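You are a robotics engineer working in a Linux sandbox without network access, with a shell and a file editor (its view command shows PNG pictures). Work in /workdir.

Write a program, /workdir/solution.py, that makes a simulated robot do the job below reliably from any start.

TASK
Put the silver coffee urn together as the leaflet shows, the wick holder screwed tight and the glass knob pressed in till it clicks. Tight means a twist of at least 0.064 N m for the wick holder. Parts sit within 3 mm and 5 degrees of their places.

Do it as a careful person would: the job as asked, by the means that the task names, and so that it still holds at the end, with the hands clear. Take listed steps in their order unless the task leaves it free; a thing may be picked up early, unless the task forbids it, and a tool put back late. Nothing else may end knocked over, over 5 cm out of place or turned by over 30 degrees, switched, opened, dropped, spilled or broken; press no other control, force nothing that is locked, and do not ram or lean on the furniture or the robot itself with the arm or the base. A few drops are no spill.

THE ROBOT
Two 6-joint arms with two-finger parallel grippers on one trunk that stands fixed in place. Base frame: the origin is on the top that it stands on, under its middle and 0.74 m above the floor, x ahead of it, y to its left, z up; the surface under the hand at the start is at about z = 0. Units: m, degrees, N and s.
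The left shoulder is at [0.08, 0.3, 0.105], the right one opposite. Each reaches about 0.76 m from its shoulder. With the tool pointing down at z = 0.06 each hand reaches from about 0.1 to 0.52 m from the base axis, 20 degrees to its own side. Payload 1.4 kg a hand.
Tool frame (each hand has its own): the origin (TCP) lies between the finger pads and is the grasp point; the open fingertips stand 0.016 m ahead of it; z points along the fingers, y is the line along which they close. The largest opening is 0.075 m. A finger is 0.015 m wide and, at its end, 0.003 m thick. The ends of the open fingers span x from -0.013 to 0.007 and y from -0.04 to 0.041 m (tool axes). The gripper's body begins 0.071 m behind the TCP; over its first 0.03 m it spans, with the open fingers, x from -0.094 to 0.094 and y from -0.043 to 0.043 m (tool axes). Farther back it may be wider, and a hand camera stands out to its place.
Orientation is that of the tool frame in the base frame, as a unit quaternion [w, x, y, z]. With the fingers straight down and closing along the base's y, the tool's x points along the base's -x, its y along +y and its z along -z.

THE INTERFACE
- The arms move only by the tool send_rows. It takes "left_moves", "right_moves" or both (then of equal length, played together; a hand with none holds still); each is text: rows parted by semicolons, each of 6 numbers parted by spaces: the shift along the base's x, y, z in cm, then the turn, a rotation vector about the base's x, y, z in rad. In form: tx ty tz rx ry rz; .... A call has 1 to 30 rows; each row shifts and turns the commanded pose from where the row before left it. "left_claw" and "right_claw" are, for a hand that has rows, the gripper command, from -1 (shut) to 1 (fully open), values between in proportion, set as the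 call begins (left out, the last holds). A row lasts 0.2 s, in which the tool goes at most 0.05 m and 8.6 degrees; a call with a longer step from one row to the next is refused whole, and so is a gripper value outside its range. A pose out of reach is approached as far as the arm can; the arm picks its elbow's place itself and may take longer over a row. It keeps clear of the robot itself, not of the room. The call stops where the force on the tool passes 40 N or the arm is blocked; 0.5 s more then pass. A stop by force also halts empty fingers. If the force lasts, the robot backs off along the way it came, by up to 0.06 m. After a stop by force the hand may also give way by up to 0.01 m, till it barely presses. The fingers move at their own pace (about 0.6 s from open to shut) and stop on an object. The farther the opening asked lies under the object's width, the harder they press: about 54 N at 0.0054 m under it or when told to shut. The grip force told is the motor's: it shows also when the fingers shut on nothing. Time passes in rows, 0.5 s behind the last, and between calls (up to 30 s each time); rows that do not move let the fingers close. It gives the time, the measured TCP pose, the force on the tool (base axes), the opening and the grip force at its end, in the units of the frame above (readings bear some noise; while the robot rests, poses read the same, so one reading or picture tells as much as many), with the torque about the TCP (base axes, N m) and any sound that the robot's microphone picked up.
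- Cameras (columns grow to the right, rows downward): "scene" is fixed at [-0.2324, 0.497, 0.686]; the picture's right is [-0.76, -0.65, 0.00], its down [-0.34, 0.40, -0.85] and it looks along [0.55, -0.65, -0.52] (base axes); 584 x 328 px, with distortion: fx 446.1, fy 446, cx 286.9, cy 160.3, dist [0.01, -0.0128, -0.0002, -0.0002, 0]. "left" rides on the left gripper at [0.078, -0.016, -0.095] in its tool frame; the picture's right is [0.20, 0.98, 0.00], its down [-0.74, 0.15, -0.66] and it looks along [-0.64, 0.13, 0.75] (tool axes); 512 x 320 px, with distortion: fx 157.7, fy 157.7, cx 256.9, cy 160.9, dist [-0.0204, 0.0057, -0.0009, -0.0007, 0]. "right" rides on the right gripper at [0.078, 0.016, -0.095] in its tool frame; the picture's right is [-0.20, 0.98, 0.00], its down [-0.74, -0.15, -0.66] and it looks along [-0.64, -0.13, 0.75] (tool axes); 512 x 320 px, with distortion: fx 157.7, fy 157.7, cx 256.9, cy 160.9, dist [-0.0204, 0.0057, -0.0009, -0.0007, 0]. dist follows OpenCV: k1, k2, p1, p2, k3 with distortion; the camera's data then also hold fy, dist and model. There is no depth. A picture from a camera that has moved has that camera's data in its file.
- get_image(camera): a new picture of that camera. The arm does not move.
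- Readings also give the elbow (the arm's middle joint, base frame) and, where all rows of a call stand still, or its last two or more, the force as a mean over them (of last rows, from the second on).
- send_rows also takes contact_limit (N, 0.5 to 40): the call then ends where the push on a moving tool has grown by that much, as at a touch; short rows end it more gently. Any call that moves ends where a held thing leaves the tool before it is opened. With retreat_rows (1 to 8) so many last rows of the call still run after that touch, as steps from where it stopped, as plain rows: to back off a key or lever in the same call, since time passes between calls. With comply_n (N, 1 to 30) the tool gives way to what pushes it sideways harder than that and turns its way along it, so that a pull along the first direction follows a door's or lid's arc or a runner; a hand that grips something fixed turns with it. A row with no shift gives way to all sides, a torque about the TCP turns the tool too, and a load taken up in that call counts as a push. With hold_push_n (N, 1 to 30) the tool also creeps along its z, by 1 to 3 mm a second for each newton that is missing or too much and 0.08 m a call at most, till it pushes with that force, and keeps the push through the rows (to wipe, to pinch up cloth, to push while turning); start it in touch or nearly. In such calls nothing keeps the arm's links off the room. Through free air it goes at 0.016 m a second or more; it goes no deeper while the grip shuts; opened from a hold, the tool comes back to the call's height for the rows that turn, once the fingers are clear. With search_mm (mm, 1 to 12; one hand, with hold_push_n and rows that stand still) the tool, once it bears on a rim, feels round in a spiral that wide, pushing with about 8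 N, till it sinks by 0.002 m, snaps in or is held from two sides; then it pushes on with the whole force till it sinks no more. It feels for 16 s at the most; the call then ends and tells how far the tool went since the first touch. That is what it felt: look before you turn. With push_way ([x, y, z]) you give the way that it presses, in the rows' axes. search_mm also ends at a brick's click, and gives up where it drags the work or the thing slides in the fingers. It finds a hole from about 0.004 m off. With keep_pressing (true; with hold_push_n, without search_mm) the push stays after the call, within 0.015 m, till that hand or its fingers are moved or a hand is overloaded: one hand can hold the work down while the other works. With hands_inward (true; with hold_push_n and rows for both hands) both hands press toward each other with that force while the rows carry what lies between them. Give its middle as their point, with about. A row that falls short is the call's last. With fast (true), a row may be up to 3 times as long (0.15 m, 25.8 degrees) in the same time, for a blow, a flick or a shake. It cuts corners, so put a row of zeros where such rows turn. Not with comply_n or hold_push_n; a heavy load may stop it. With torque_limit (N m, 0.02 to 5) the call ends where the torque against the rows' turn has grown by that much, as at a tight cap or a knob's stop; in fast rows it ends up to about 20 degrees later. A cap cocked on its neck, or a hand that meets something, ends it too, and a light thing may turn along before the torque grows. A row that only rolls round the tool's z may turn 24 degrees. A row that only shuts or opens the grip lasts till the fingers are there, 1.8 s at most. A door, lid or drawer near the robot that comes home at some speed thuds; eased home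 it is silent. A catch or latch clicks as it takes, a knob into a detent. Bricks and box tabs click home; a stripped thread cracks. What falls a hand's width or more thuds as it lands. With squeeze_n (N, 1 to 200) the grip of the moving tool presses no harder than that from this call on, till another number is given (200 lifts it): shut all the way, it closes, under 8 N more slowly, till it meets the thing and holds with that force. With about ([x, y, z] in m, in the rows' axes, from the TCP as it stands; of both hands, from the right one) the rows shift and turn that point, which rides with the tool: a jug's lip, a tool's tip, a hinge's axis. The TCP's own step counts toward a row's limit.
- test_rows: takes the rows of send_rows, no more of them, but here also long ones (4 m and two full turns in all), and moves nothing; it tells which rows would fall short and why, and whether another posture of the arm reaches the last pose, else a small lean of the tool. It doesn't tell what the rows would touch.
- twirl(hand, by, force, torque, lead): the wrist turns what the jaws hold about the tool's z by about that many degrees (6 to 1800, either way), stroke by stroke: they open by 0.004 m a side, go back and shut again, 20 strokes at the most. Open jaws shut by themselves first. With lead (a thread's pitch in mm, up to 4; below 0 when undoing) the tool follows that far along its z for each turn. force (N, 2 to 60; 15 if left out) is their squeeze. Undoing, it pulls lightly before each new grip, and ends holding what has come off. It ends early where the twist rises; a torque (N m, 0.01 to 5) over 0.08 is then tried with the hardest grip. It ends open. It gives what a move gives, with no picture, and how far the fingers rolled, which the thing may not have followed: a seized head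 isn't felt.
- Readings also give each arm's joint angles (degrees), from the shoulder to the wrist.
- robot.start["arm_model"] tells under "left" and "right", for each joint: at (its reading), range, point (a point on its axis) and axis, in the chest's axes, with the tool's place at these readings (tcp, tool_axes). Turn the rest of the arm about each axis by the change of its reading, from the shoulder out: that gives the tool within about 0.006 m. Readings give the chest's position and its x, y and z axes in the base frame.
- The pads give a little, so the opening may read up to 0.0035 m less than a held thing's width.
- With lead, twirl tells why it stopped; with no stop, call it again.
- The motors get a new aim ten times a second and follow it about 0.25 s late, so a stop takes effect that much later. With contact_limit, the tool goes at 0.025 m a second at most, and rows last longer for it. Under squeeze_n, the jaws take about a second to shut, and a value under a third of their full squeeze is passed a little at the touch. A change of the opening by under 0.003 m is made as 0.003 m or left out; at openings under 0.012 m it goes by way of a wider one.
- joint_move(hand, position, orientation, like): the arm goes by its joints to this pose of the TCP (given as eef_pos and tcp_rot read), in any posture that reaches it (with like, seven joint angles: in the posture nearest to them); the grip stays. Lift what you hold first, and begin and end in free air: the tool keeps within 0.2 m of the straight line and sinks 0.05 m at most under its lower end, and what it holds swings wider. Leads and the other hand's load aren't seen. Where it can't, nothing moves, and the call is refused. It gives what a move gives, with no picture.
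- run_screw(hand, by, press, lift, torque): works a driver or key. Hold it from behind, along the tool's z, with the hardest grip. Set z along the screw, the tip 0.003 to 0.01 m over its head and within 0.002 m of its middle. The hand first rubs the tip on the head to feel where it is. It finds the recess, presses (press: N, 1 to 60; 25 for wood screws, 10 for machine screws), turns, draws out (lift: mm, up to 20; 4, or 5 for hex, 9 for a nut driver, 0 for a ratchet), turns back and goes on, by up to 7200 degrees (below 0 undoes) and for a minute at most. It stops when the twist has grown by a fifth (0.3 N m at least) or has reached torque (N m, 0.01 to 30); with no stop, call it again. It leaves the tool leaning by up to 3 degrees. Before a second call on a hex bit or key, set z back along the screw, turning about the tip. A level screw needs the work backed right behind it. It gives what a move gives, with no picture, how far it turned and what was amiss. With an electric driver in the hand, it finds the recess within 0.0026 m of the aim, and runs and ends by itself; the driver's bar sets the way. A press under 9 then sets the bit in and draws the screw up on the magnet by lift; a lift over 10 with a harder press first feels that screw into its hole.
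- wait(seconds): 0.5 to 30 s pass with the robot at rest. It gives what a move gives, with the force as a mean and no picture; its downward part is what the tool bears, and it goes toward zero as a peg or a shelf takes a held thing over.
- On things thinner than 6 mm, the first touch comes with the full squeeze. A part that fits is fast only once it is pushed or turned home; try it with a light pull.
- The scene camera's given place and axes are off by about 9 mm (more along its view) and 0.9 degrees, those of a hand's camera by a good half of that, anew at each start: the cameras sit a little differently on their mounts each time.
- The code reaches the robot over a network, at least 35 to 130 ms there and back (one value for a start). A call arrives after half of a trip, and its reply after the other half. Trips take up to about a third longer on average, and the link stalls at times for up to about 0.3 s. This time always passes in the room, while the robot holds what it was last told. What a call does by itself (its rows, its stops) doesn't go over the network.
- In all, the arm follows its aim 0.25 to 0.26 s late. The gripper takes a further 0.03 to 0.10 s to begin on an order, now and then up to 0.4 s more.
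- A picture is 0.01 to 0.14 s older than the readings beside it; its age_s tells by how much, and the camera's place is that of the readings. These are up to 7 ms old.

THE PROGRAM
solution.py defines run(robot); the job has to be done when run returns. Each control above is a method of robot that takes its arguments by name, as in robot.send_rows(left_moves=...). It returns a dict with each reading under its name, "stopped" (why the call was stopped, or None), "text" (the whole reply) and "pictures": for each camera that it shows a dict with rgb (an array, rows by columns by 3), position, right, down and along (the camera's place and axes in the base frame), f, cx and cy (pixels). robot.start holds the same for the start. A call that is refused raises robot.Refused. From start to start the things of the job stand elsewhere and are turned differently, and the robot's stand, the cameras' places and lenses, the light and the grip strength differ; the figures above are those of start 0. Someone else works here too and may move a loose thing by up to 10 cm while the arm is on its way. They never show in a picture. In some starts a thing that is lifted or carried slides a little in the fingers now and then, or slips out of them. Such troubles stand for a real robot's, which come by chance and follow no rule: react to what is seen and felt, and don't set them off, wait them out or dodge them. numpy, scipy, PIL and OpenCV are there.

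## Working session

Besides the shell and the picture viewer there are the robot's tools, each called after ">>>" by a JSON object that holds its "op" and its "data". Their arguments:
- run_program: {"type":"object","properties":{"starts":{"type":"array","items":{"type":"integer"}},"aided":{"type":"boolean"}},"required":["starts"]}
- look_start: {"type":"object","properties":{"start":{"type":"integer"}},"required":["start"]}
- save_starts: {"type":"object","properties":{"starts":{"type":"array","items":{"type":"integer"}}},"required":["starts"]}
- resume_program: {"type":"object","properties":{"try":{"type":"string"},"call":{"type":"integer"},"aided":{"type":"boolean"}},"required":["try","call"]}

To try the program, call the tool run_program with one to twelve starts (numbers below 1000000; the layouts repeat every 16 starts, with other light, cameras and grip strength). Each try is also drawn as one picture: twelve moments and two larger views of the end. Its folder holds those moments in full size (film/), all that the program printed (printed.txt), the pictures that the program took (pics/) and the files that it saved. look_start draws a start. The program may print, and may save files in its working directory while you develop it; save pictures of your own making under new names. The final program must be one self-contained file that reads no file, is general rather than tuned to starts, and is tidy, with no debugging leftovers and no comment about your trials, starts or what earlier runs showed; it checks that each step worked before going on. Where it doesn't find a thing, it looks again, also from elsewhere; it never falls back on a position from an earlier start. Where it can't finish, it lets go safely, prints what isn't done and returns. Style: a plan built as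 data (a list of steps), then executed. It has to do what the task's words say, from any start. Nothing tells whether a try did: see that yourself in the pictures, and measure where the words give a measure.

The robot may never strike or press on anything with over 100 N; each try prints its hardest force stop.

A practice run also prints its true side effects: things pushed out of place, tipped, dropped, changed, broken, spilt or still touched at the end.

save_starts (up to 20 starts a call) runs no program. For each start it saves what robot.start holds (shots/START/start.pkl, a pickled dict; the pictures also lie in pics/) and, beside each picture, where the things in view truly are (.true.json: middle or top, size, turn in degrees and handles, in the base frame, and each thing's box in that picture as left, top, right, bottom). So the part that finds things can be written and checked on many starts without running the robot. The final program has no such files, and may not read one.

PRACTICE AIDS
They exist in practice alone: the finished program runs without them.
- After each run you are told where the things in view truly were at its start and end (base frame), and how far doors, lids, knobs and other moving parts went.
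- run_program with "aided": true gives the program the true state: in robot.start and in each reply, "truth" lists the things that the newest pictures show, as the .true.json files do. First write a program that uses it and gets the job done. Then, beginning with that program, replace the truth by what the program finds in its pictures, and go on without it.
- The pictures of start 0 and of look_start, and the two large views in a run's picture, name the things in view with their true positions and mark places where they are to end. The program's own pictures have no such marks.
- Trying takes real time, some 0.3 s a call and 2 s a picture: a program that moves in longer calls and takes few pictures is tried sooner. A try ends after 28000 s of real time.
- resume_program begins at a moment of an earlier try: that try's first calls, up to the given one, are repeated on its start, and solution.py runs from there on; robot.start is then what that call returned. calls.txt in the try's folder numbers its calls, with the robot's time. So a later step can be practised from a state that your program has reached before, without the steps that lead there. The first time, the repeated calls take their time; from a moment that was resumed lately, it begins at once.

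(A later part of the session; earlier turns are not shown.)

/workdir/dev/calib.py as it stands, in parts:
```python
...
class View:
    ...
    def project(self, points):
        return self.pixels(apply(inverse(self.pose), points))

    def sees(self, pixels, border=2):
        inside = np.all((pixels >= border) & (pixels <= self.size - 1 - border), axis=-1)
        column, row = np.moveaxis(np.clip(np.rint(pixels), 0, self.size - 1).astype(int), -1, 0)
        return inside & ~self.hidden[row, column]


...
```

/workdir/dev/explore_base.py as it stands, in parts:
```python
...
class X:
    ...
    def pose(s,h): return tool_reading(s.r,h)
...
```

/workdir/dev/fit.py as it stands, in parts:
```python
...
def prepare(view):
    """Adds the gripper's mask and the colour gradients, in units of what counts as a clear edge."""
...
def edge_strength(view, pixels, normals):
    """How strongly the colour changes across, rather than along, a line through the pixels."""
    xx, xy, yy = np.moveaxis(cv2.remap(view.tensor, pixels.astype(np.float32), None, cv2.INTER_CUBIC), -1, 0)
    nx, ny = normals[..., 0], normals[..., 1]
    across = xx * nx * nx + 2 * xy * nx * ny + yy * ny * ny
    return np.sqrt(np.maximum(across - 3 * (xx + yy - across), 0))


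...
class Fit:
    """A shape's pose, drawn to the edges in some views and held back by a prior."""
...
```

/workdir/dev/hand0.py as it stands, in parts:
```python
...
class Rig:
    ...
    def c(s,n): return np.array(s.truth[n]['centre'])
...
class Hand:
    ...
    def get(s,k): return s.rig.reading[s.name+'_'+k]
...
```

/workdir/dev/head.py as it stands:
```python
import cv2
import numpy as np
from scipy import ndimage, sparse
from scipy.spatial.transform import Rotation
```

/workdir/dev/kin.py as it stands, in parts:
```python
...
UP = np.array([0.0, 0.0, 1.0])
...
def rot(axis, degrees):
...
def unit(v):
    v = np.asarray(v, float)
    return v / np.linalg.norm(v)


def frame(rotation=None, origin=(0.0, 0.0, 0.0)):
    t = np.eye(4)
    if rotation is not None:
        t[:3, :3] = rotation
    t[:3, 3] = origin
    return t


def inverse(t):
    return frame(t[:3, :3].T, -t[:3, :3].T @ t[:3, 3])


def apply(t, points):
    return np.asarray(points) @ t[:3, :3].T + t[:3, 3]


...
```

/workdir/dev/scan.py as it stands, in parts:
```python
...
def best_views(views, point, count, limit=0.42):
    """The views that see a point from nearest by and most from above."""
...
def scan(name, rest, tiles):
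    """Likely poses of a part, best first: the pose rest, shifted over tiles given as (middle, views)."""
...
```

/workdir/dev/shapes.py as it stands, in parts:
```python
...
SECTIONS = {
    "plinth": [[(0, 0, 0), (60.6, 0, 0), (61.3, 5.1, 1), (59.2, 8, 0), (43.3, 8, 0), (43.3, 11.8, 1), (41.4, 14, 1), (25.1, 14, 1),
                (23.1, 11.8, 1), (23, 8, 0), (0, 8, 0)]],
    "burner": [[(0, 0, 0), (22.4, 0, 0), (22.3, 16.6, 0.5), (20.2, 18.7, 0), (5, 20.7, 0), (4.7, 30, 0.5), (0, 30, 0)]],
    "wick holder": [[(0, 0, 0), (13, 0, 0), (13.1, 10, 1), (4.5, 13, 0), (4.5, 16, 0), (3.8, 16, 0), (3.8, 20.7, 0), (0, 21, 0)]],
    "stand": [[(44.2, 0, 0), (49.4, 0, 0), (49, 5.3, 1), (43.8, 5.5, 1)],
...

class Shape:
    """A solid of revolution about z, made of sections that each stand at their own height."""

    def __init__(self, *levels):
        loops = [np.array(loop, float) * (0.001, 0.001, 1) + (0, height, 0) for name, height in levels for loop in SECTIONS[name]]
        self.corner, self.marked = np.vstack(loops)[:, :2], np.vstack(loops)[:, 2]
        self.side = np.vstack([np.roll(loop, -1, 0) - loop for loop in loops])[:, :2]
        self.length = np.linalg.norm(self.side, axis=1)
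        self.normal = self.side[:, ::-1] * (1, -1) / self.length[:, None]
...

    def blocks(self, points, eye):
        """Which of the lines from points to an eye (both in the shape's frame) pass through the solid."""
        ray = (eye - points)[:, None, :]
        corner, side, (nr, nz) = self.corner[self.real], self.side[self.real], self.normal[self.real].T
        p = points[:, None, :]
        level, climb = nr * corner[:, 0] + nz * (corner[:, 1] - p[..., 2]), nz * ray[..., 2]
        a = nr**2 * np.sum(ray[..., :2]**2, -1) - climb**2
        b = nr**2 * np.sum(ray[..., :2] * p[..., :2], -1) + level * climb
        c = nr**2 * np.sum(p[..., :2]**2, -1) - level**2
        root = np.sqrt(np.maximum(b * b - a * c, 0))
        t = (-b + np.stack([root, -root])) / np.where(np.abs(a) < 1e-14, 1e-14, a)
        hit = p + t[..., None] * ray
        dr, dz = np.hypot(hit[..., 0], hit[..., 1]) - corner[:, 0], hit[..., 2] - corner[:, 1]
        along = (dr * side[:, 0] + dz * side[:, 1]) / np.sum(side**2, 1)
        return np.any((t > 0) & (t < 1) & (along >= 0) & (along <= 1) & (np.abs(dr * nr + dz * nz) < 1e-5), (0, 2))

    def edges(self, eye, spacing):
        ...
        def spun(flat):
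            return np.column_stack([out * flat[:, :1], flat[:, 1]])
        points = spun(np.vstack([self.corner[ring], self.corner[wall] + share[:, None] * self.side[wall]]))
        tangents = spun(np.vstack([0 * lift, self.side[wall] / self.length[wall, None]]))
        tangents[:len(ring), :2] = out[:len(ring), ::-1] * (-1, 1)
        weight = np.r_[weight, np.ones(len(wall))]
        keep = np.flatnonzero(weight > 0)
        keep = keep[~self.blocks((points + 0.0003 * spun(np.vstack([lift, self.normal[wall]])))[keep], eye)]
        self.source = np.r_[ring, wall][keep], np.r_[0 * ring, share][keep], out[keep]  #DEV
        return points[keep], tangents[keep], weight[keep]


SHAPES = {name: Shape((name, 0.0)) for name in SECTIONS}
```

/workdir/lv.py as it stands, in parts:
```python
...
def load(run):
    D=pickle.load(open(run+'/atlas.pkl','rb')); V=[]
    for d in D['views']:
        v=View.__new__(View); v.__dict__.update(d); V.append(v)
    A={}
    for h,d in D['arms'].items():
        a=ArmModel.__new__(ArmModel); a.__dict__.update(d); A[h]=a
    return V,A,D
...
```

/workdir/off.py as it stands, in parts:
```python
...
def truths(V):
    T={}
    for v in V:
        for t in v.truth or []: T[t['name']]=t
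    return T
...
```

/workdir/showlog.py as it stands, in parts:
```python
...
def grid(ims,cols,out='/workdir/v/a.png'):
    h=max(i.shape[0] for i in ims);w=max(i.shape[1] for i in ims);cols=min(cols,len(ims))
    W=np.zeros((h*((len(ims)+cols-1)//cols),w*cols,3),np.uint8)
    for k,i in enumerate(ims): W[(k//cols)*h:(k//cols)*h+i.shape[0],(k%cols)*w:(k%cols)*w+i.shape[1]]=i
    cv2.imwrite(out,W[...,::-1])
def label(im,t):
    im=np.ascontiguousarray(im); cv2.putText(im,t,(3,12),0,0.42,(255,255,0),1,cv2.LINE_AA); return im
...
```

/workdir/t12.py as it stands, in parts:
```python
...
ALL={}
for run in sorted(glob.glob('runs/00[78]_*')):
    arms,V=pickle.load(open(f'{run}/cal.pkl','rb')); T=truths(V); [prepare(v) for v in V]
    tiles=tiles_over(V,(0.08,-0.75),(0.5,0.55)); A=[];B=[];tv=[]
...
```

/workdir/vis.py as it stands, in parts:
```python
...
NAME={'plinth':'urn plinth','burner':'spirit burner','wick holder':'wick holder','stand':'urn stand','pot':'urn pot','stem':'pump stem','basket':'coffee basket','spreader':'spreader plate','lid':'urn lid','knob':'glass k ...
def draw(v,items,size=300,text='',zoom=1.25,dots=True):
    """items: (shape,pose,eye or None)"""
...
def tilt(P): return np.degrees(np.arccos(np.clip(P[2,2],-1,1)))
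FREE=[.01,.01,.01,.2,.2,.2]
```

View /workdir/v/a.png

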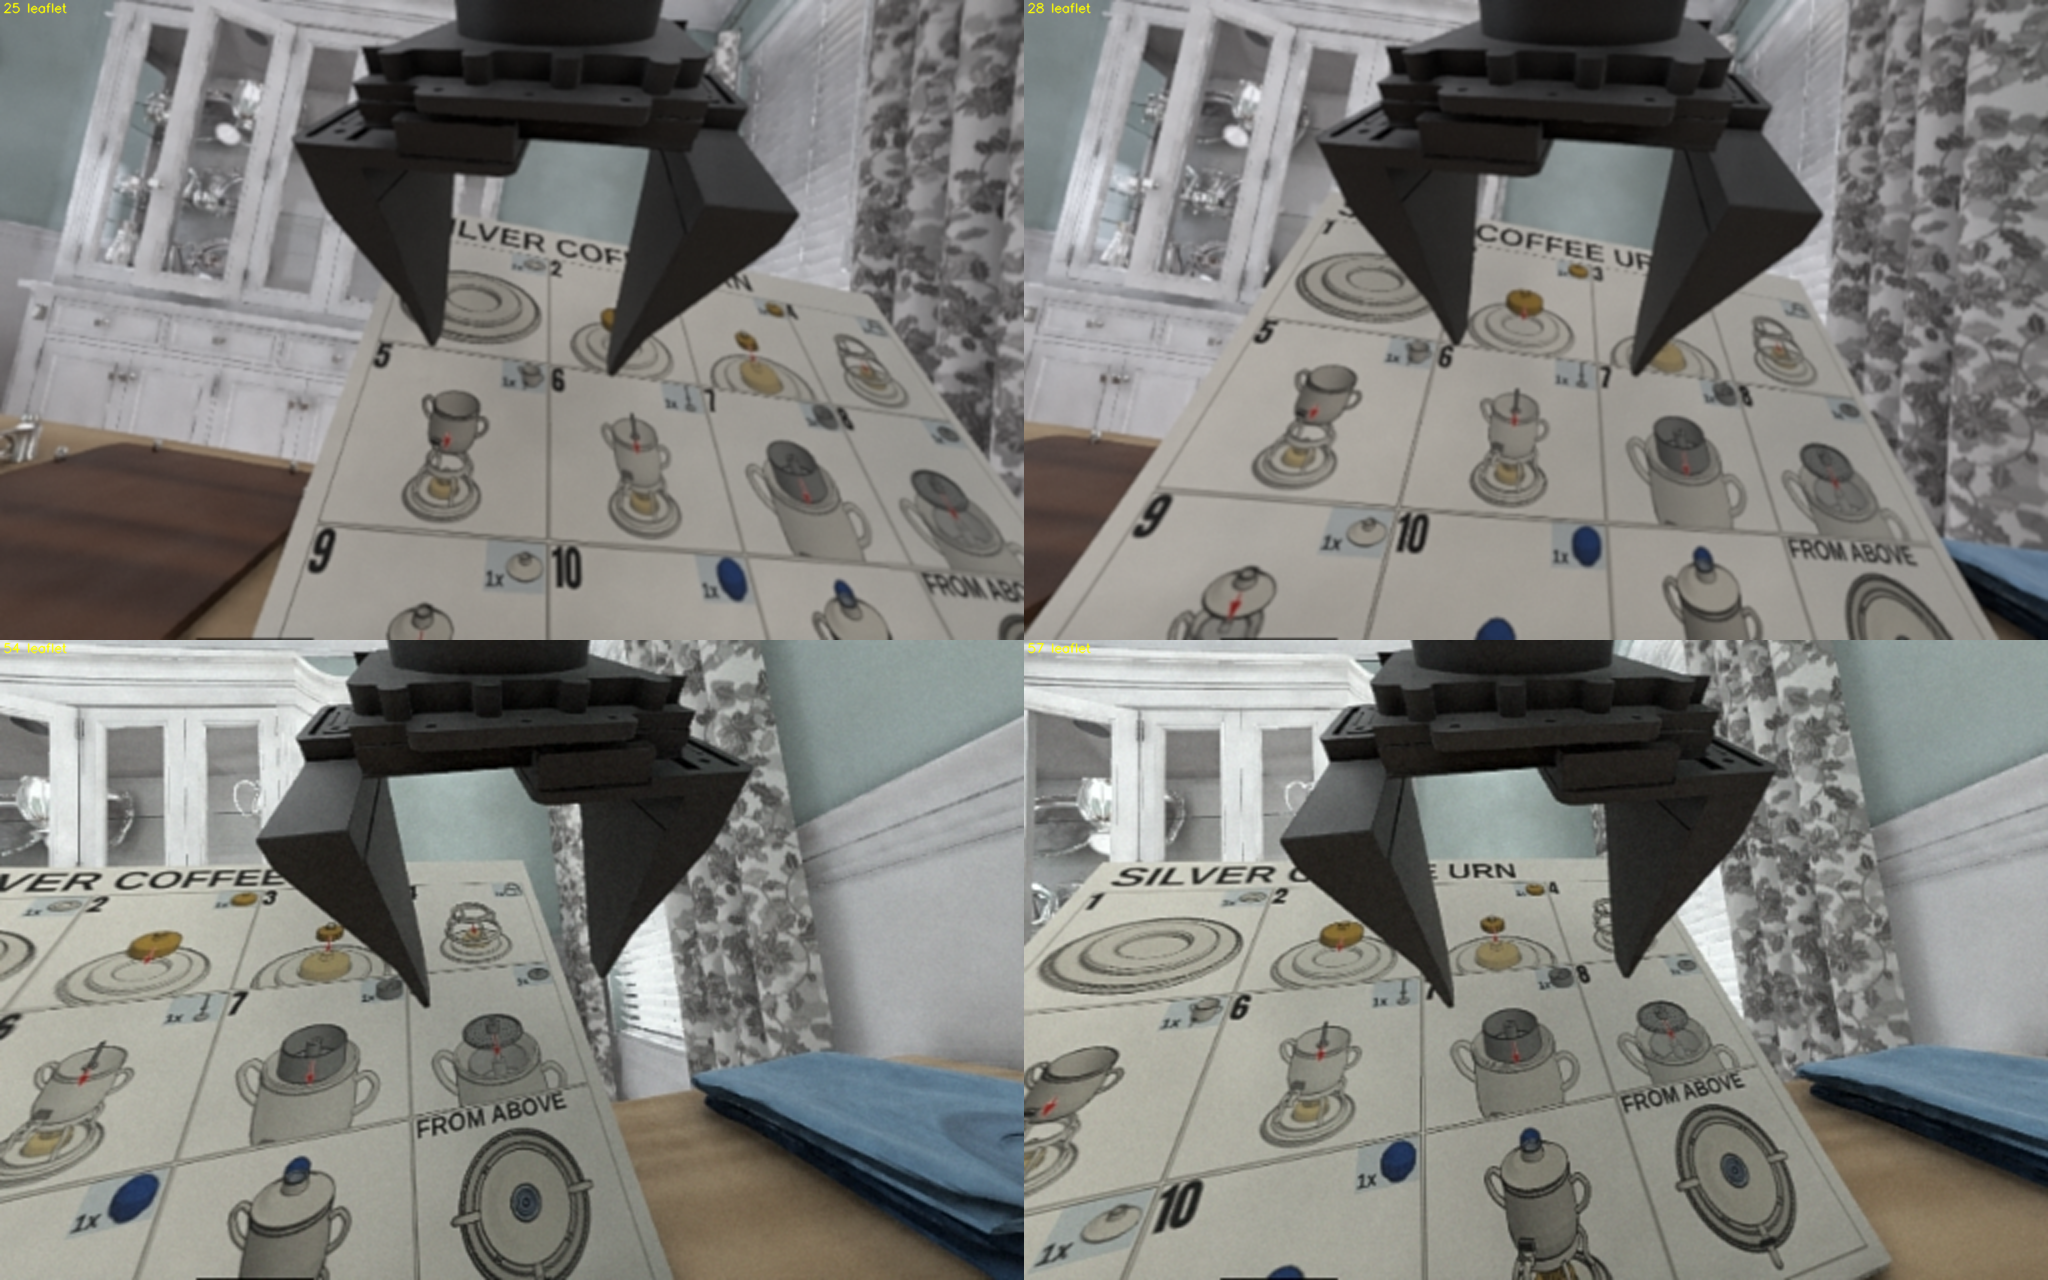

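```bash
cd /workdir && python3 - <<'E'
import json,glob
N=['urn plinth','spirit burner','wick holder','urn stand','urn pot','pump stem','coffee basket','spreader plate','urn lid','glass knob']
for s in range(16):
    T={}
    for f in glob.glob(f'shots/{s}/pics/*.true.json'):
        for t in json.load(open(f))['things']: T[t['name']]=t
    print(s,' '.join(f"{n.split()[-1][:3]}({T[n]['centre'][0]*1000:.0f},{T[n]['centre'][1]*1000:.0f},{T[n]['yaw']:.0f}{'*%d'%T[n]['tilt'] if T[n]['tilt'] else ''})" if n in T else '-' for n in N))
E
```

```text
0 pli(275,-305,-84) bur(354,-181,178) hol(286,-202,-72) sta(229,-38,-82) pot(338,-60,-172) ste(317,-656,57) bas(206,-429,-108) pla(196,-568,-47*14) lid(355,-485,-90) kno(291,-571,28)
1 pli(328,85,3) bur(228,255,95) hol(384,244,-62) sta(193,436,-33*6) pot(360,336,-180) ste(395,-173,-54) bas(258,-53,-157) pla(296,-251,-16) lid(355,-85,-90) kno(203,-239,139)
2 pli(216,36,178) bur(225,213,136) hol(217,284,162) sta(188,374,91*6) pot(350,289,180) ste(362,-224,26) bas(344,-302,68) pla(245,-217,-90) lid(343,-121,96) kno(253,-292,-147)
3 pli(262,94,-22) bur(229,235,-18) hol(321,216,-166) sta(208,345,100) pot(360,336,-180) ste(370,-230,-90) bas(249,-100,-81) pla(253,-199,14) lid(355,-85,-90) kno(328,-161,34)
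4 pli(265,85,-90) - hol(225,273,-47) sta(187,409,21*6) pot(360,336,-180) ste(399,-185,-32) bas(257,-41,-24) pla(211,-227,-71) lid(355,-85,-90) kno(282,-189,-111)
5 pli(238,77,38) bur(188,220,54*21) hol(374,236,-31) sta(201,385,110) pot(350,338,-178) ste(376,-194,-76) bas(243,-78,-91) pla(192,-164,-123*14) lid(353,-94,-91) -
6 pli(286,85,18) bur(224,217,-178) hol(309,234,-89) sta(252,369,-89) pot(358,334,-179) ste(329,-220,47) bas(248,-42,97) pla(228,-230,-154) lid(355,-85,-90) kno(430,-177,-91*90)
7 pli(318,90,-166) bur(189,207,107*16) hol(358,228,-98) sta(255,373,-90) pot(360,336,-180) ste(360,-165,26) bas(239,-52,159) pla(204,-159,-54) lid(343,-70,88) kno(296,-210,28)
8 pli(219,85,-142) bur(258,241,94) hol(367,213,-74) sta(192,400,76*7) pot(353,338,-179) ste(203,-233,83) bas(204,-64,106) pla(367,-226,81) lid(329,-73,-117) kno(239,-145,-32)
9 pli(221,87,144) bur(248,282,-19) hol(306,206,91) sta(190,433,-34*5) pot(360,336,-180) ste(328,-176,2) bas(194,-60,-46*15) pla(337,-255,-39) lid(355,-85,-90) kno(258,-262,-178)
10 pli(224,-343,86) bur(204,-154,-139) hol(332,-164,79) sta(220,-48,-83) pot(329,-70,-173) ste(371,-654,105) bas(230,-479,5) pla(245,-567,-90) lid(346,-489,115) kno(241,-645,-98)
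11 pli(222,19,-90) bur(208,195,-38) hol(290,153,-126) sta(194,369,174*6) pot(360,286,-180) ste(381,-276,85) bas(252,-134,-136) pla(216,-240,85) lid(355,-135,-90) kno(323,-259,-62)
12 pli(232,83,-75) - hol(288,233,113) sta(214,387,-77) pot(325,375,-167) ste(370,-230,-90) bas(245,-70,-90) pla(196,-174,-172*14) lid(349,-130,-180) kno(127,-226,-125*53)
13 pli(268,90,-8) bur(152,230,65) hol(298,243,-64) sta(205,373,-90) pot(310,336,-180) ste(167,-126,-9) bas(162,-51,-63) pla(144,-220,-10*14) lid(276,-147,95) -
14 pli(267,103,-91) bur(198,213,25) hol(337,209,138) sta(197,360,96) pot(353,341,179) - bas(188,-42,8*12) pla(245,-167,-90) lid(334,-59,162) kno(309,-165,-51)
15 pli(272,85,-176) bur(219,216,100) hol(322,233,17) sta(233,364,-93) pot(335,321,177) ste(301,-232,-90) bas(234,-88,-81) pla(214,-231,-21) lid(355,-85,-90) kno(400,-172,142)
```

```bash
cd /workdir && cat > t13.py <<'E'
from vis import *
arms,V=pickle.load(open('runs/003_start3/cal.pkl','rb')); T=truths(V); [prepare(v) for v in V]
ims=[]
for n,idx,zoom in (('stand',[4,6,7,8],1.1),('pot',[0,1,2,3],1.4)):
    t=T[NAME[n]]; c=np.array(t['centre']); c[2]=0.008; c[1]-=0.0155*(n=='pot')
    W=[V[i] for i in idx]; P=frame(None,c)
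    for r in ((8,6,4,3,2,1),(2.5,1.8,1.2,.9,.7,.7)): P=Fit(SHAPES[n],P,W,FREE,reaches=r).pose
    print(n,P[:3,3],tilt(P),t['yaw'])
    ims+=[draw(v,[(SHAPES[n],P,None)],420,zoom=zoom,dots=False) for v in W]
grid(ims,4)
E
python3 t13.py
```

```text
stand [0.202 0.346 0.008] 2.087513170674981 100.0
pot [0.348 0.321 0.007] 1.6169911359574543 177.0
```

View /workdir/v/a.png

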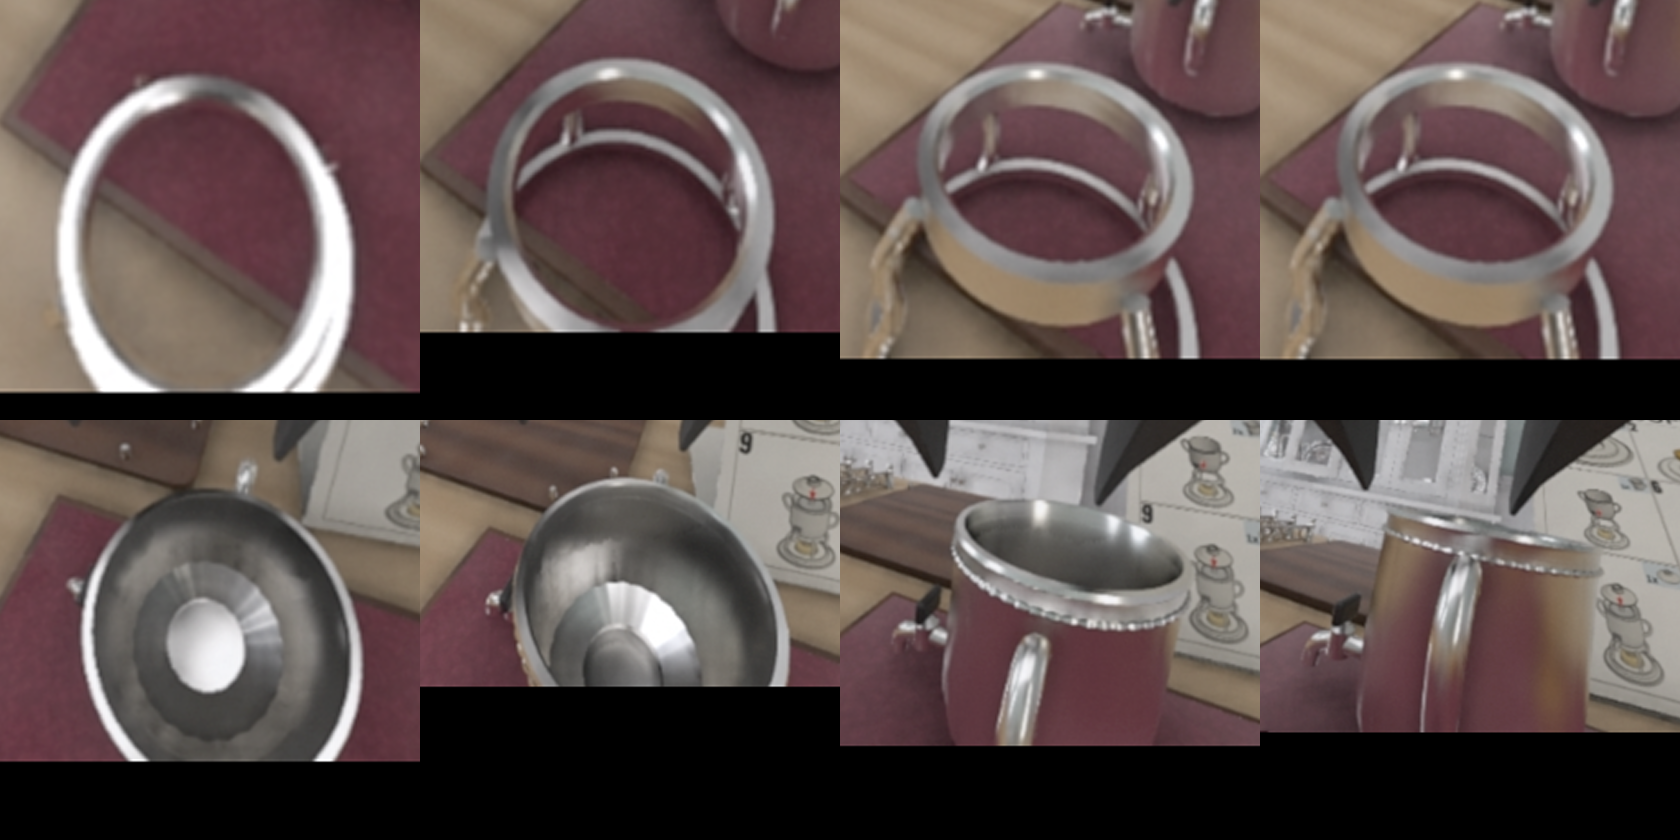

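```bash
cd /workdir && cat > t14.py <<'E'
from vis import *
from scan import *
import glob
rr,zz=np.meshgrid(np.arange(20,90,.5),np.arange(95,-5,-.5))
acc={k:[0,0] for k in('leg','handle','tap','tapdark')}; DATA=[]
for run in ['runs/003_start3']+sorted(glob.glob('runs/00[78]_*')):
    arms,V=pickle.load(open(f'{run}/cal.pkl','rb')); T=truths(V); [prepare(v) for v in V]
    for n in ('stand','pot'):
        t=T[NAME[n]]; c=np.array(t['centre']); c[2]=0.005; c[1]-=0.0155*(n=='pot')
        if t['tilt']: continue
        W=best_views(V,c+[0,0,.04],6); P=scan(n,frame(None,(0,0,.005)),[(c[:2],W[:4])])[0][1]
        P=Fit(SHAPES[n],P,W,FREE).pose; P=Fit(SHAPES[n],P,W,FREE).pose
        z=P[:3,2]; x=unit(np.cross([0,1,0],z)); P[:3,:3]=np.array([x,np.cross(z,x),z]).T
        W=best_views(V,c+[0,0,.04],14); DATA.append((run,n,P,t['yaw'],[V.index(w) for w in W]))
        for key,angs in ((('leg',[45,135,225,315]),) if n=='stand' else (('handle',[0,180]),('tap',[-90]))):
            for a in angs:
                d=rot('z',t['yaw']+a)[:,0]; pts=(rr[...,None]*d+zz[...,None]*UP)/1000
                for v in W:
                    eye=apply(inverse(P),v.pose[:3,3]); w=abs(unit(eye-[0,0,.04])@np.cross(d,UP))
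                    if w<0.25: continue
                    px=v.project(apply(P,pts)); ok=v.sees(px)
                    if n=='pot': ok&=~cv2.resize(np.uint8(SHAPES[n].blocks(pts[::4,::4].reshape(-1,3),eye).reshape(50,35)),(140,200),interpolation=0).astype(bool)
                    e=cv2.remap(v.tensor,px.astype(np.float32),None,1); e=e[...,0]+e[...,2]; e=e/(4+e)
                    acc[key][0]+=e*ok*w**2; acc[key][1]+=ok*w**2
                    if key=='tap': acc['tapdark'][0]+=cv2.remap(v.rgb,px.astype(np.float32),None,1).max(2)/200*ok*w**2; acc['tapdark'][1]+=ok*w**2
pickle.dump(DATA,open('yawdata.pkl','wb'))
ims=[]
for k,(a,b) in acc.items():
    m=a/(b+.1); im=cv2.resize(np.uint8(np.clip(m/m.max()*255,0,255)),None,fx=3,fy=3); im=np.dstack([im]*3)
    for r in range(20,90,10): im[:,(r-20)*6,0]=160; cv2.putText(im,str(r),((r-20)*6,595),0,.4,(255,255,0))
    for z in range(0,95,10): im[(95-z)*6,:,0]=160; cv2.putText(im,str(z),(0,(95-z)*6),0,.4,(255,255,0))
    ims.append(label(im,k))
grid(ims,4)
E
time python3 t14.py
```

```text
real	0m10.898s
user	0m11.660s
sys	0m0.372s
```

View /workdir/v/a.png

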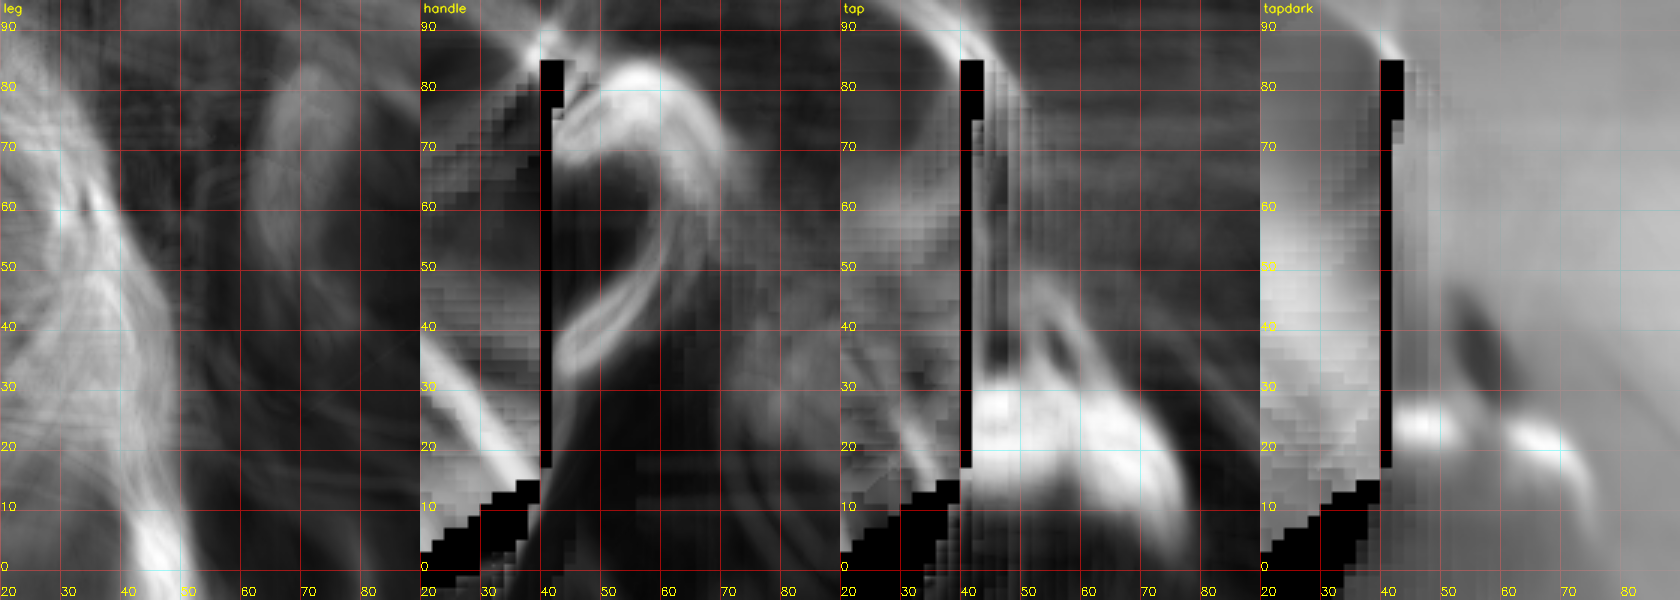

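```bash
cd /workdir && python3 - <<'E'
import re
s=open('dev/shapes.py').read()
a=s.index('class Shape:'); b=s.index('    def blocks')
s=s[:a]+'''# Legs, handles and tap: thickness (radius), bearings about the axis, and middle line (radius, height).
TUBES = {
    "stand": [(3.0, (45, 135, 225, 315), [(36, 52), (42, 46), (44, 38), (43.5, 28), (43.5, 18), (45, 11), (47, 5)])],
    "pot": [(3.5, (90, 270), [(43, 72), (50, 77), (57, 79), (63, 76), (66, 68), (65, 59), (61, 51), (53, 42), (44, 36)]),
            (4.0, (0,), [(43, 22), (52, 22), (62, 22), (69, 19), (73, 12)]),
            (3.0, (0,), [(57, 28), (57, 43)])],
}
FOLD = {"stand": 90, "pot": 360}


def along_line(corners, spacing):
    """Evenly spaced points on a polyline, and its direction there."""
    run = np.r_[0, np.cumsum(np.linalg.norm(np.diff(corners, axis=0), axis=1))]
    marks = np.linspace(0, run[-1], int(run[-1] / spacing) + 2)
    points = np.column_stack([np.interp(marks, run, column) for column in np.transpose(corners)])
    way = np.gradient(points, axis=0)
    return points, way / np.linalg.norm(way, axis=1, keepdims=True)


class Shape:
    """A solid of revolution about z, with the tubes that stand out from it."""

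    def __init__(self, name):
        loops = [np.array(loop, float) * (0.001, 0.001, 1) for loop in SECTIONS[name]]
        self.corner, self.marked = np.vstack(loops)[:, :2], np.vstack(loops)[:, 2]
        self.side = np.vstack([np.roll(loop, -1, 0) - loop for loop in loops])[:, :2]
        self.length = np.linalg.norm(self.side, axis=1)
        self.normal = self.side[:, ::-1] * (1, -1) / self.length[:, None]
        before = np.concatenate([np.roll(block, 1) for block in np.split(np.arange(len(self.side)), np.cumsum([len(l) for l in loops])[:-1])])
        self.normal_before = self.normal[before]
        self.convex = np.sum(self.normal_before * self.side, 1) < 0
        self.real = self.corner[:, 0] + np.abs(self.side[:, 0]) > 0
        self.radius, self.height = self.corner.max(0)
        self.middle = np.array([0, 0, self.height / 2])

        tubes = [np.zeros((0, 7))]
        for thickness, bearings, line in TUBES.get(name, ()):
            for bearing in bearings:
                points, way = along_line(np.insert(np.array(line) / 1000, 1, 0, axis=1) @ rot("z", -bearing), 0.003)
                tubes.append(np.column_stack([points, way, np.full(len(points), thickness / 1000)]))
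        self.tube, self.tube_way, self.tube_radius = np.split(np.vstack(tubes), (3, 6), axis=1)

        solid = np.zeros((800, 400), np.uint8)
        cv2.fillPoly(solid, [np.int32(16 * (loop[:, :2] / 0.0005 + (0, 300))) for loop in loops], 1, shift=4)
        self.field = 0.0005 * (ndimage.distance_transform_edt(1 - solid) - ndimage.distance_transform_edt(solid))
        flat = np.vstack([along_line(loop[:, :2], 0.012)[0] for loop in loops] + [self.corner[self.convex]])
        self.skin = np.vstack([[r * rot("z", angle)[0] + z * UP for angle in np.linspace(0, 360, int(r / 0.002) + 1, endpoint=False)]
                               for r, z in flat] + [self.tube[::2]])
        self.skin_radius = np.r_[np.zeros(len(self.skin) - len(self.tube[::2])), self.tube_radius[::2, 0]]

    def distance(self, points):
        """From points in the shape's frame to its surface; below zero inside."""
        cell = np.array([points[:, 2] / 0.0005 + 300, np.hypot(points[:, 0], points[:, 1]) / 0.0005])
        gap = ndimage.map_coordinates(self.field, cell, order=1, mode="nearest")
        near = np.flatnonzero(gap < 0.06)
        if len(self.tube) and len(near):
            gap[near] = np.minimum(gap[near], np.min(cdist(points[near], self.tube[::2]) - self.tube_radius[::2, 0], 1))
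        return gap

'''+s[b:]
s=s.replace('''        self.source = np.r_[ring, wall][keep], np.r_[0 * ring, share][keep], out[keep]  #DEV
        return points[keep], tangents[keep], weight[keep]
''','''        self.source = np.r_[ring, wall][keep], np.r_[0 * ring, share][keep], out[keep]  #DEV
        return points[keep], tangents[keep], weight[keep]

    def tube_edges(self, eye):
        """The same for the outlines of the tubes."""
        aside = np.cross(self.tube_way, eye - self.tube)
        aside *= self.tube_radius / np.linalg.norm(aside, axis=1, keepdims=True)
        points, tangents = np.vstack([self.tube + aside, self.tube - aside]), np.vstack([self.tube_way] * 2)
        keep = ~self.blocks(points, eye)
        return points[keep], tangents[keep], np.full(keep.sum(), 0.5)
''').replace("Shape((name, 0.0))","Shape(name)").replace("}\n\n\n# Legs","}\n# Legs")
open('dev/shapes.py','w').write(s)
h=open('dev/head.py').read().replace("from scipy.spatial.transform","from scipy.spatial.distance import cdist\nfrom scipy.spatial.transform"); open('dev/head.py','w').write(h)
E
cat > t15.py <<'E'
from vis import *
from scan import *
import shapes
DATA=pickle.load(open('yawdata.pkl','rb')); C={}
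for run in {d[0] for d in DATA}:
    V=pickle.load(open(f'{run}/cal.pkl','rb'))[1]; C[run]=V
D=[(run,n,P,yaw-90*(n=='pot'),[prepare(C[run][i]) for i in idx[:10]]) for run,n,P,yaw,idx in DATA]
def sc(sh,P,W):
    tot=cnt=0
    for v in W:
        p,t,w=sh.tube_edges(apply(inverse(P),v.pose[:3,3]))
        if not len(p): continue
        p=apply(P,p); px=v.project(p); run=v.project(p+1e-5*t@P[:3,:3].T)-px; nr=run[:,::-1]*(1,-1)/np.linalg.norm(run,axis=1,keepdims=True)
        e=edge_strength(v,px[None],nr[None])[0]; ok=v.sees(px); tot+=((e*e/(1+e*e))*ok).sum(); cnt+=ok.sum()
    return tot/(cnt+10)
def yaws(n,show):
    out=[]
    for run,m,P,yaw,W in D:
        if m!=n: continue
        A=np.arange(0,FOLD[n],2.); s=np.array([sc(SHAPES[n],P@frame(rot('z',a)),W) for a in A]); a=A[s.argmax()]
        d=lambda x:(x+FOLD[n]/2)%FOLD[n]-FOLD[n]/2
        if show: print(run,n,d(a-yaw),s.max().round(2),s[abs(d(A-a))>15].max().round(2),np.median(s).round(2))
        out.append((P@frame(rot('z',a if abs(d(a-yaw))<6 else yaw)),W))
    return out
for n in ('stand','pot'):
    L=yaws(n,True)
    def total():
        sh=Shape(n); return np.mean([sc(sh,P,W) for P,W in L])
    T=shapes.TUBES[n]=[[r,b,[list(p) for p in l]] for r,b,l in shapes.TUBES[n]]; best=total()
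    for step in (1,1,.5,.5):
        for t in T:
            for ref,k in [(t,0)]+[(p,k) for p in t[2] for k in ((0,) if n=='stand' else (0,1))]:
                for sg in (1,-1):
                    dd=sg*step*(.4 if ref is t else 1); ref[k]+=dd; s=total()
                    if s>best+3e-4: best=s; break
                    ref[k]-=dd
    print(best,T); SHAPES[n]=Shape(n); yaws(n,True)
E
time python3 t15.py
```

```text
runs/003_start3 stand -10.0 nan nan nan
runs/007_start16 stand 2.0 0.43 0.22 0.2
runs/007_start21 stand 0.0 0.32 0.23 0.21
runs/007_start22 stand -1.0 0.42 0.28 0.24
runs/007_start28 stand 1.0 0.41 0.21 0.18
runs/008_start23 stand -2.0 0.48 0.27 0.23
runs/008_start26 stand 1.0 0.41 0.22 0.2
runs/008_start29 stand -2.0 0.35 0.25 0.22
runs/008_start30 stand -2.0 0.33 0.27 0.23
nan [[3.0, (45, 135, 225, 315), [[36.0, 52], [42.0, 46], [44.0, 38], [43.5, 28], [43.5, 18], [45.0, 11], [47.0, 5]]]]
runs/003_start3 stand -10.0 nan nan nan
runs/007_start16 stand 2.0 0.43 0.22 0.2
runs/007_start21 stand 0.0 0.32 0.23 0.21
runs/007_start22 stand -1.0 0.42 0.28 0.24
runs/007_start28 stand 1.0 0.41 0.21 0.18
runs/008_start23 stand -2.0 0.48 0.27 0.23
runs/008_start26 stand 1.0 0.41 0.22 0.2
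runs/008_start29 stand -2.0 0.35 0.25 0.22
runs/008_start30 stand -2.0 0.33 0.27 0.23
runs/003_start3 pot 3.0 0.46 0.33 0.09
runs/007_start16 pot 2.0 0.42 0.3 0.07
runs/007_start21 pot 0.0 0.45 0.31 0.07
runs/007_start22 pot -1.0 0.38 0.27 0.07
runs/007_start28 pot 1.0 0.39 0.25 0.07
runs/008_start17 pot -2.0 0.48 0.36 0.09
runs/008_start23 pot -2.0 0.45 0.32 0.08
runs/008_start25 pot 0.0 0.42 0.28 0.07
runs/008_start26 pot 1.0 0.47 0.33 0.08
runs/008_start29 pot 0.0 0.49 0.32 0.07
runs/008_start30 pot -1.0 0.46 0.33 0.09
0.4857671298764437 [[3.3000000000000003, (90, 270), [[44.5, 71.0], [51.0, 76.0], [55.0, 79.0], [63.0, 76.0], [66.0, 68.0], [65.0, 57.5], [61.0, 50.0], [54.0, 42.0], [45.0, 36.0]]], [3.0, (0,), [[44.0, 23.5], [52.0, 23.0], [62.0, 23.0], [70.0, 20.0], [73.0, 14.0]]], [2.2, (0,), [[56.5, 28.0], [56.5, 42.5]]]]
runs/003_start3 pot 3.0 0.46 0.33 0.09
runs/007_start16 pot 2.0 0.46 0.32 0.07
runs/007_start21 pot 0.0 0.48 0.34 0.08
runs/007_start22 pot -1.0 0.46 0.31 0.07
runs/007_start28 pot 1.0 0.45 0.28 0.06
runs/008_start17 pot -2.0 0.51 0.38 0.09
runs/008_start23 pot -2.0 0.5 0.34 0.08
runs/008_start25 pot 0.0 0.47 0.32 0.07
runs/008_start26 pot 1.0 0.48 0.33 0.07
runs/008_start29 pot 0.0 0.53 0.35 0.07
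runs/008_start30 pot -1.0 0.53 0.37 0.09/workdir/t15.py:13: RuntimeWarning: invalid value encountered in divide
  p=apply(P,p); px=v.project(p); run=v.project(p+1e-5*t@P[:3,:3].T)-px; nr=run[:,::-1]*(1,-1)/np.linalg.norm(run,axis=1,keepdims=True)

real	0m44.827s
user	0m43.302s
sys	0m1.035s
```

```bash
cd /workdir && sed -i 's/np.linalg.norm(run,axis=1,keepdims=True)/(np.linalg.norm(run,axis=1,keepdims=True)+1e-12)/; s/for n in (.stand.,.pot.):/for n in ("stand",):/' t15.py && python3 t15.py | tail -10; grep -n "" runs/008_start17/calls.txt | head -8; python3 - <<'E'
import pickle
s=pickle.load(open('/workdir/shots/1/start.pkl','rb')); print(s.keys()); print(s['text'][:1500] if 'text' in s else '')
E
```

```text
0.42144454148885163 [[2.8, (45, 135, 225, 315), [[38.0, 52], [40.5, 46], [44.5, 38], [44.0, 28], [43.0, 18], [45.0, 11], [46.5, 5]]]]
runs/003_start3 stand 0.0 0.44 0.24 0.2
runs/007_start16 stand 2.0 0.45 0.23 0.2
runs/007_start21 stand 0.0 0.35 0.24 0.22
runs/007_start22 stand -1.0 0.45 0.3 0.25
runs/007_start28 stand -1.0 0.45 0.23 0.2
runs/008_start23 stand -2.0 0.5 0.27 0.24
runs/008_start26 stand 1.0 0.43 0.23 0.2
runs/008_start29 stand -2.0 0.4 0.27 0.24
runs/008_start30 stand -2.0 0.35 0.3 0.25
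1:1 1.3 s send_rows
2:2 2.9 s send_rows
3:3 3.6 s send_rows
4:4 3.6 s get_image
5:5 5.6 s send_rows
6:6 5.7 s get_image
7:7 7.6 s send_rows
8:8 7.7 s get_image
dict_keys(['stopped', 'text', 'time_s', 'left_eef_pos', 'left_tcp_rot', 'left_force', 'left_ft_torque', 'left_grip_width', 'left_grasp_force', 'left_joint angles', 'left_elbow', 'right_eef_pos', 'right_tcp_rot', 'right_force', 'right_ft_torque', 'right_grip_width', 'right_grasp_force', 'right_joint angles', 'right_elbow', 'chest position', 'chest axes', 'pictures', 'arm_model'])
time_s: 0.0
left_eef_pos: [0.3961, 0.2967, 0.1165]
left_tcp_rot: [-0.009, 0.0, 1.0, -0.003]
left_force: [1.0, -0.7, -0.1]
left_ft_torque: [0.02, -0.03, 0.0]
left_grip_width: 0.075
left_grasp_force: 0.0
left_joint angles: [0.4, 25.2, 0.0, 75.8, 80.0, 89.7, 0.3]
left_elbow: [0.1917, 0.299, 0.3439]
right_eef_pos: [0.3979, -0.2972, 0.1217]
right_tcp_rot: [-0.01, 0.0, 1.0, 0.002]
right_force: [-0.8, 0.4, 0.0]
right_ft_torque: [0.01, -0.02, 0.01]
right_grip_width: 0.075
right_grasp_force: 0.0
right_joint angles: [0.4, 25.9, 0.0, 73.7, 81.6, 89.8, 0.4]
right_elbow: [0.1951, -0.299, 0.3431]
chest position: [0.0, -0.0, 0.105]
chest axes: [[1.0, 0.0, 0.0], [0.0, 1.0, 0.0], [0.0, 0.0, 1.0]]
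```

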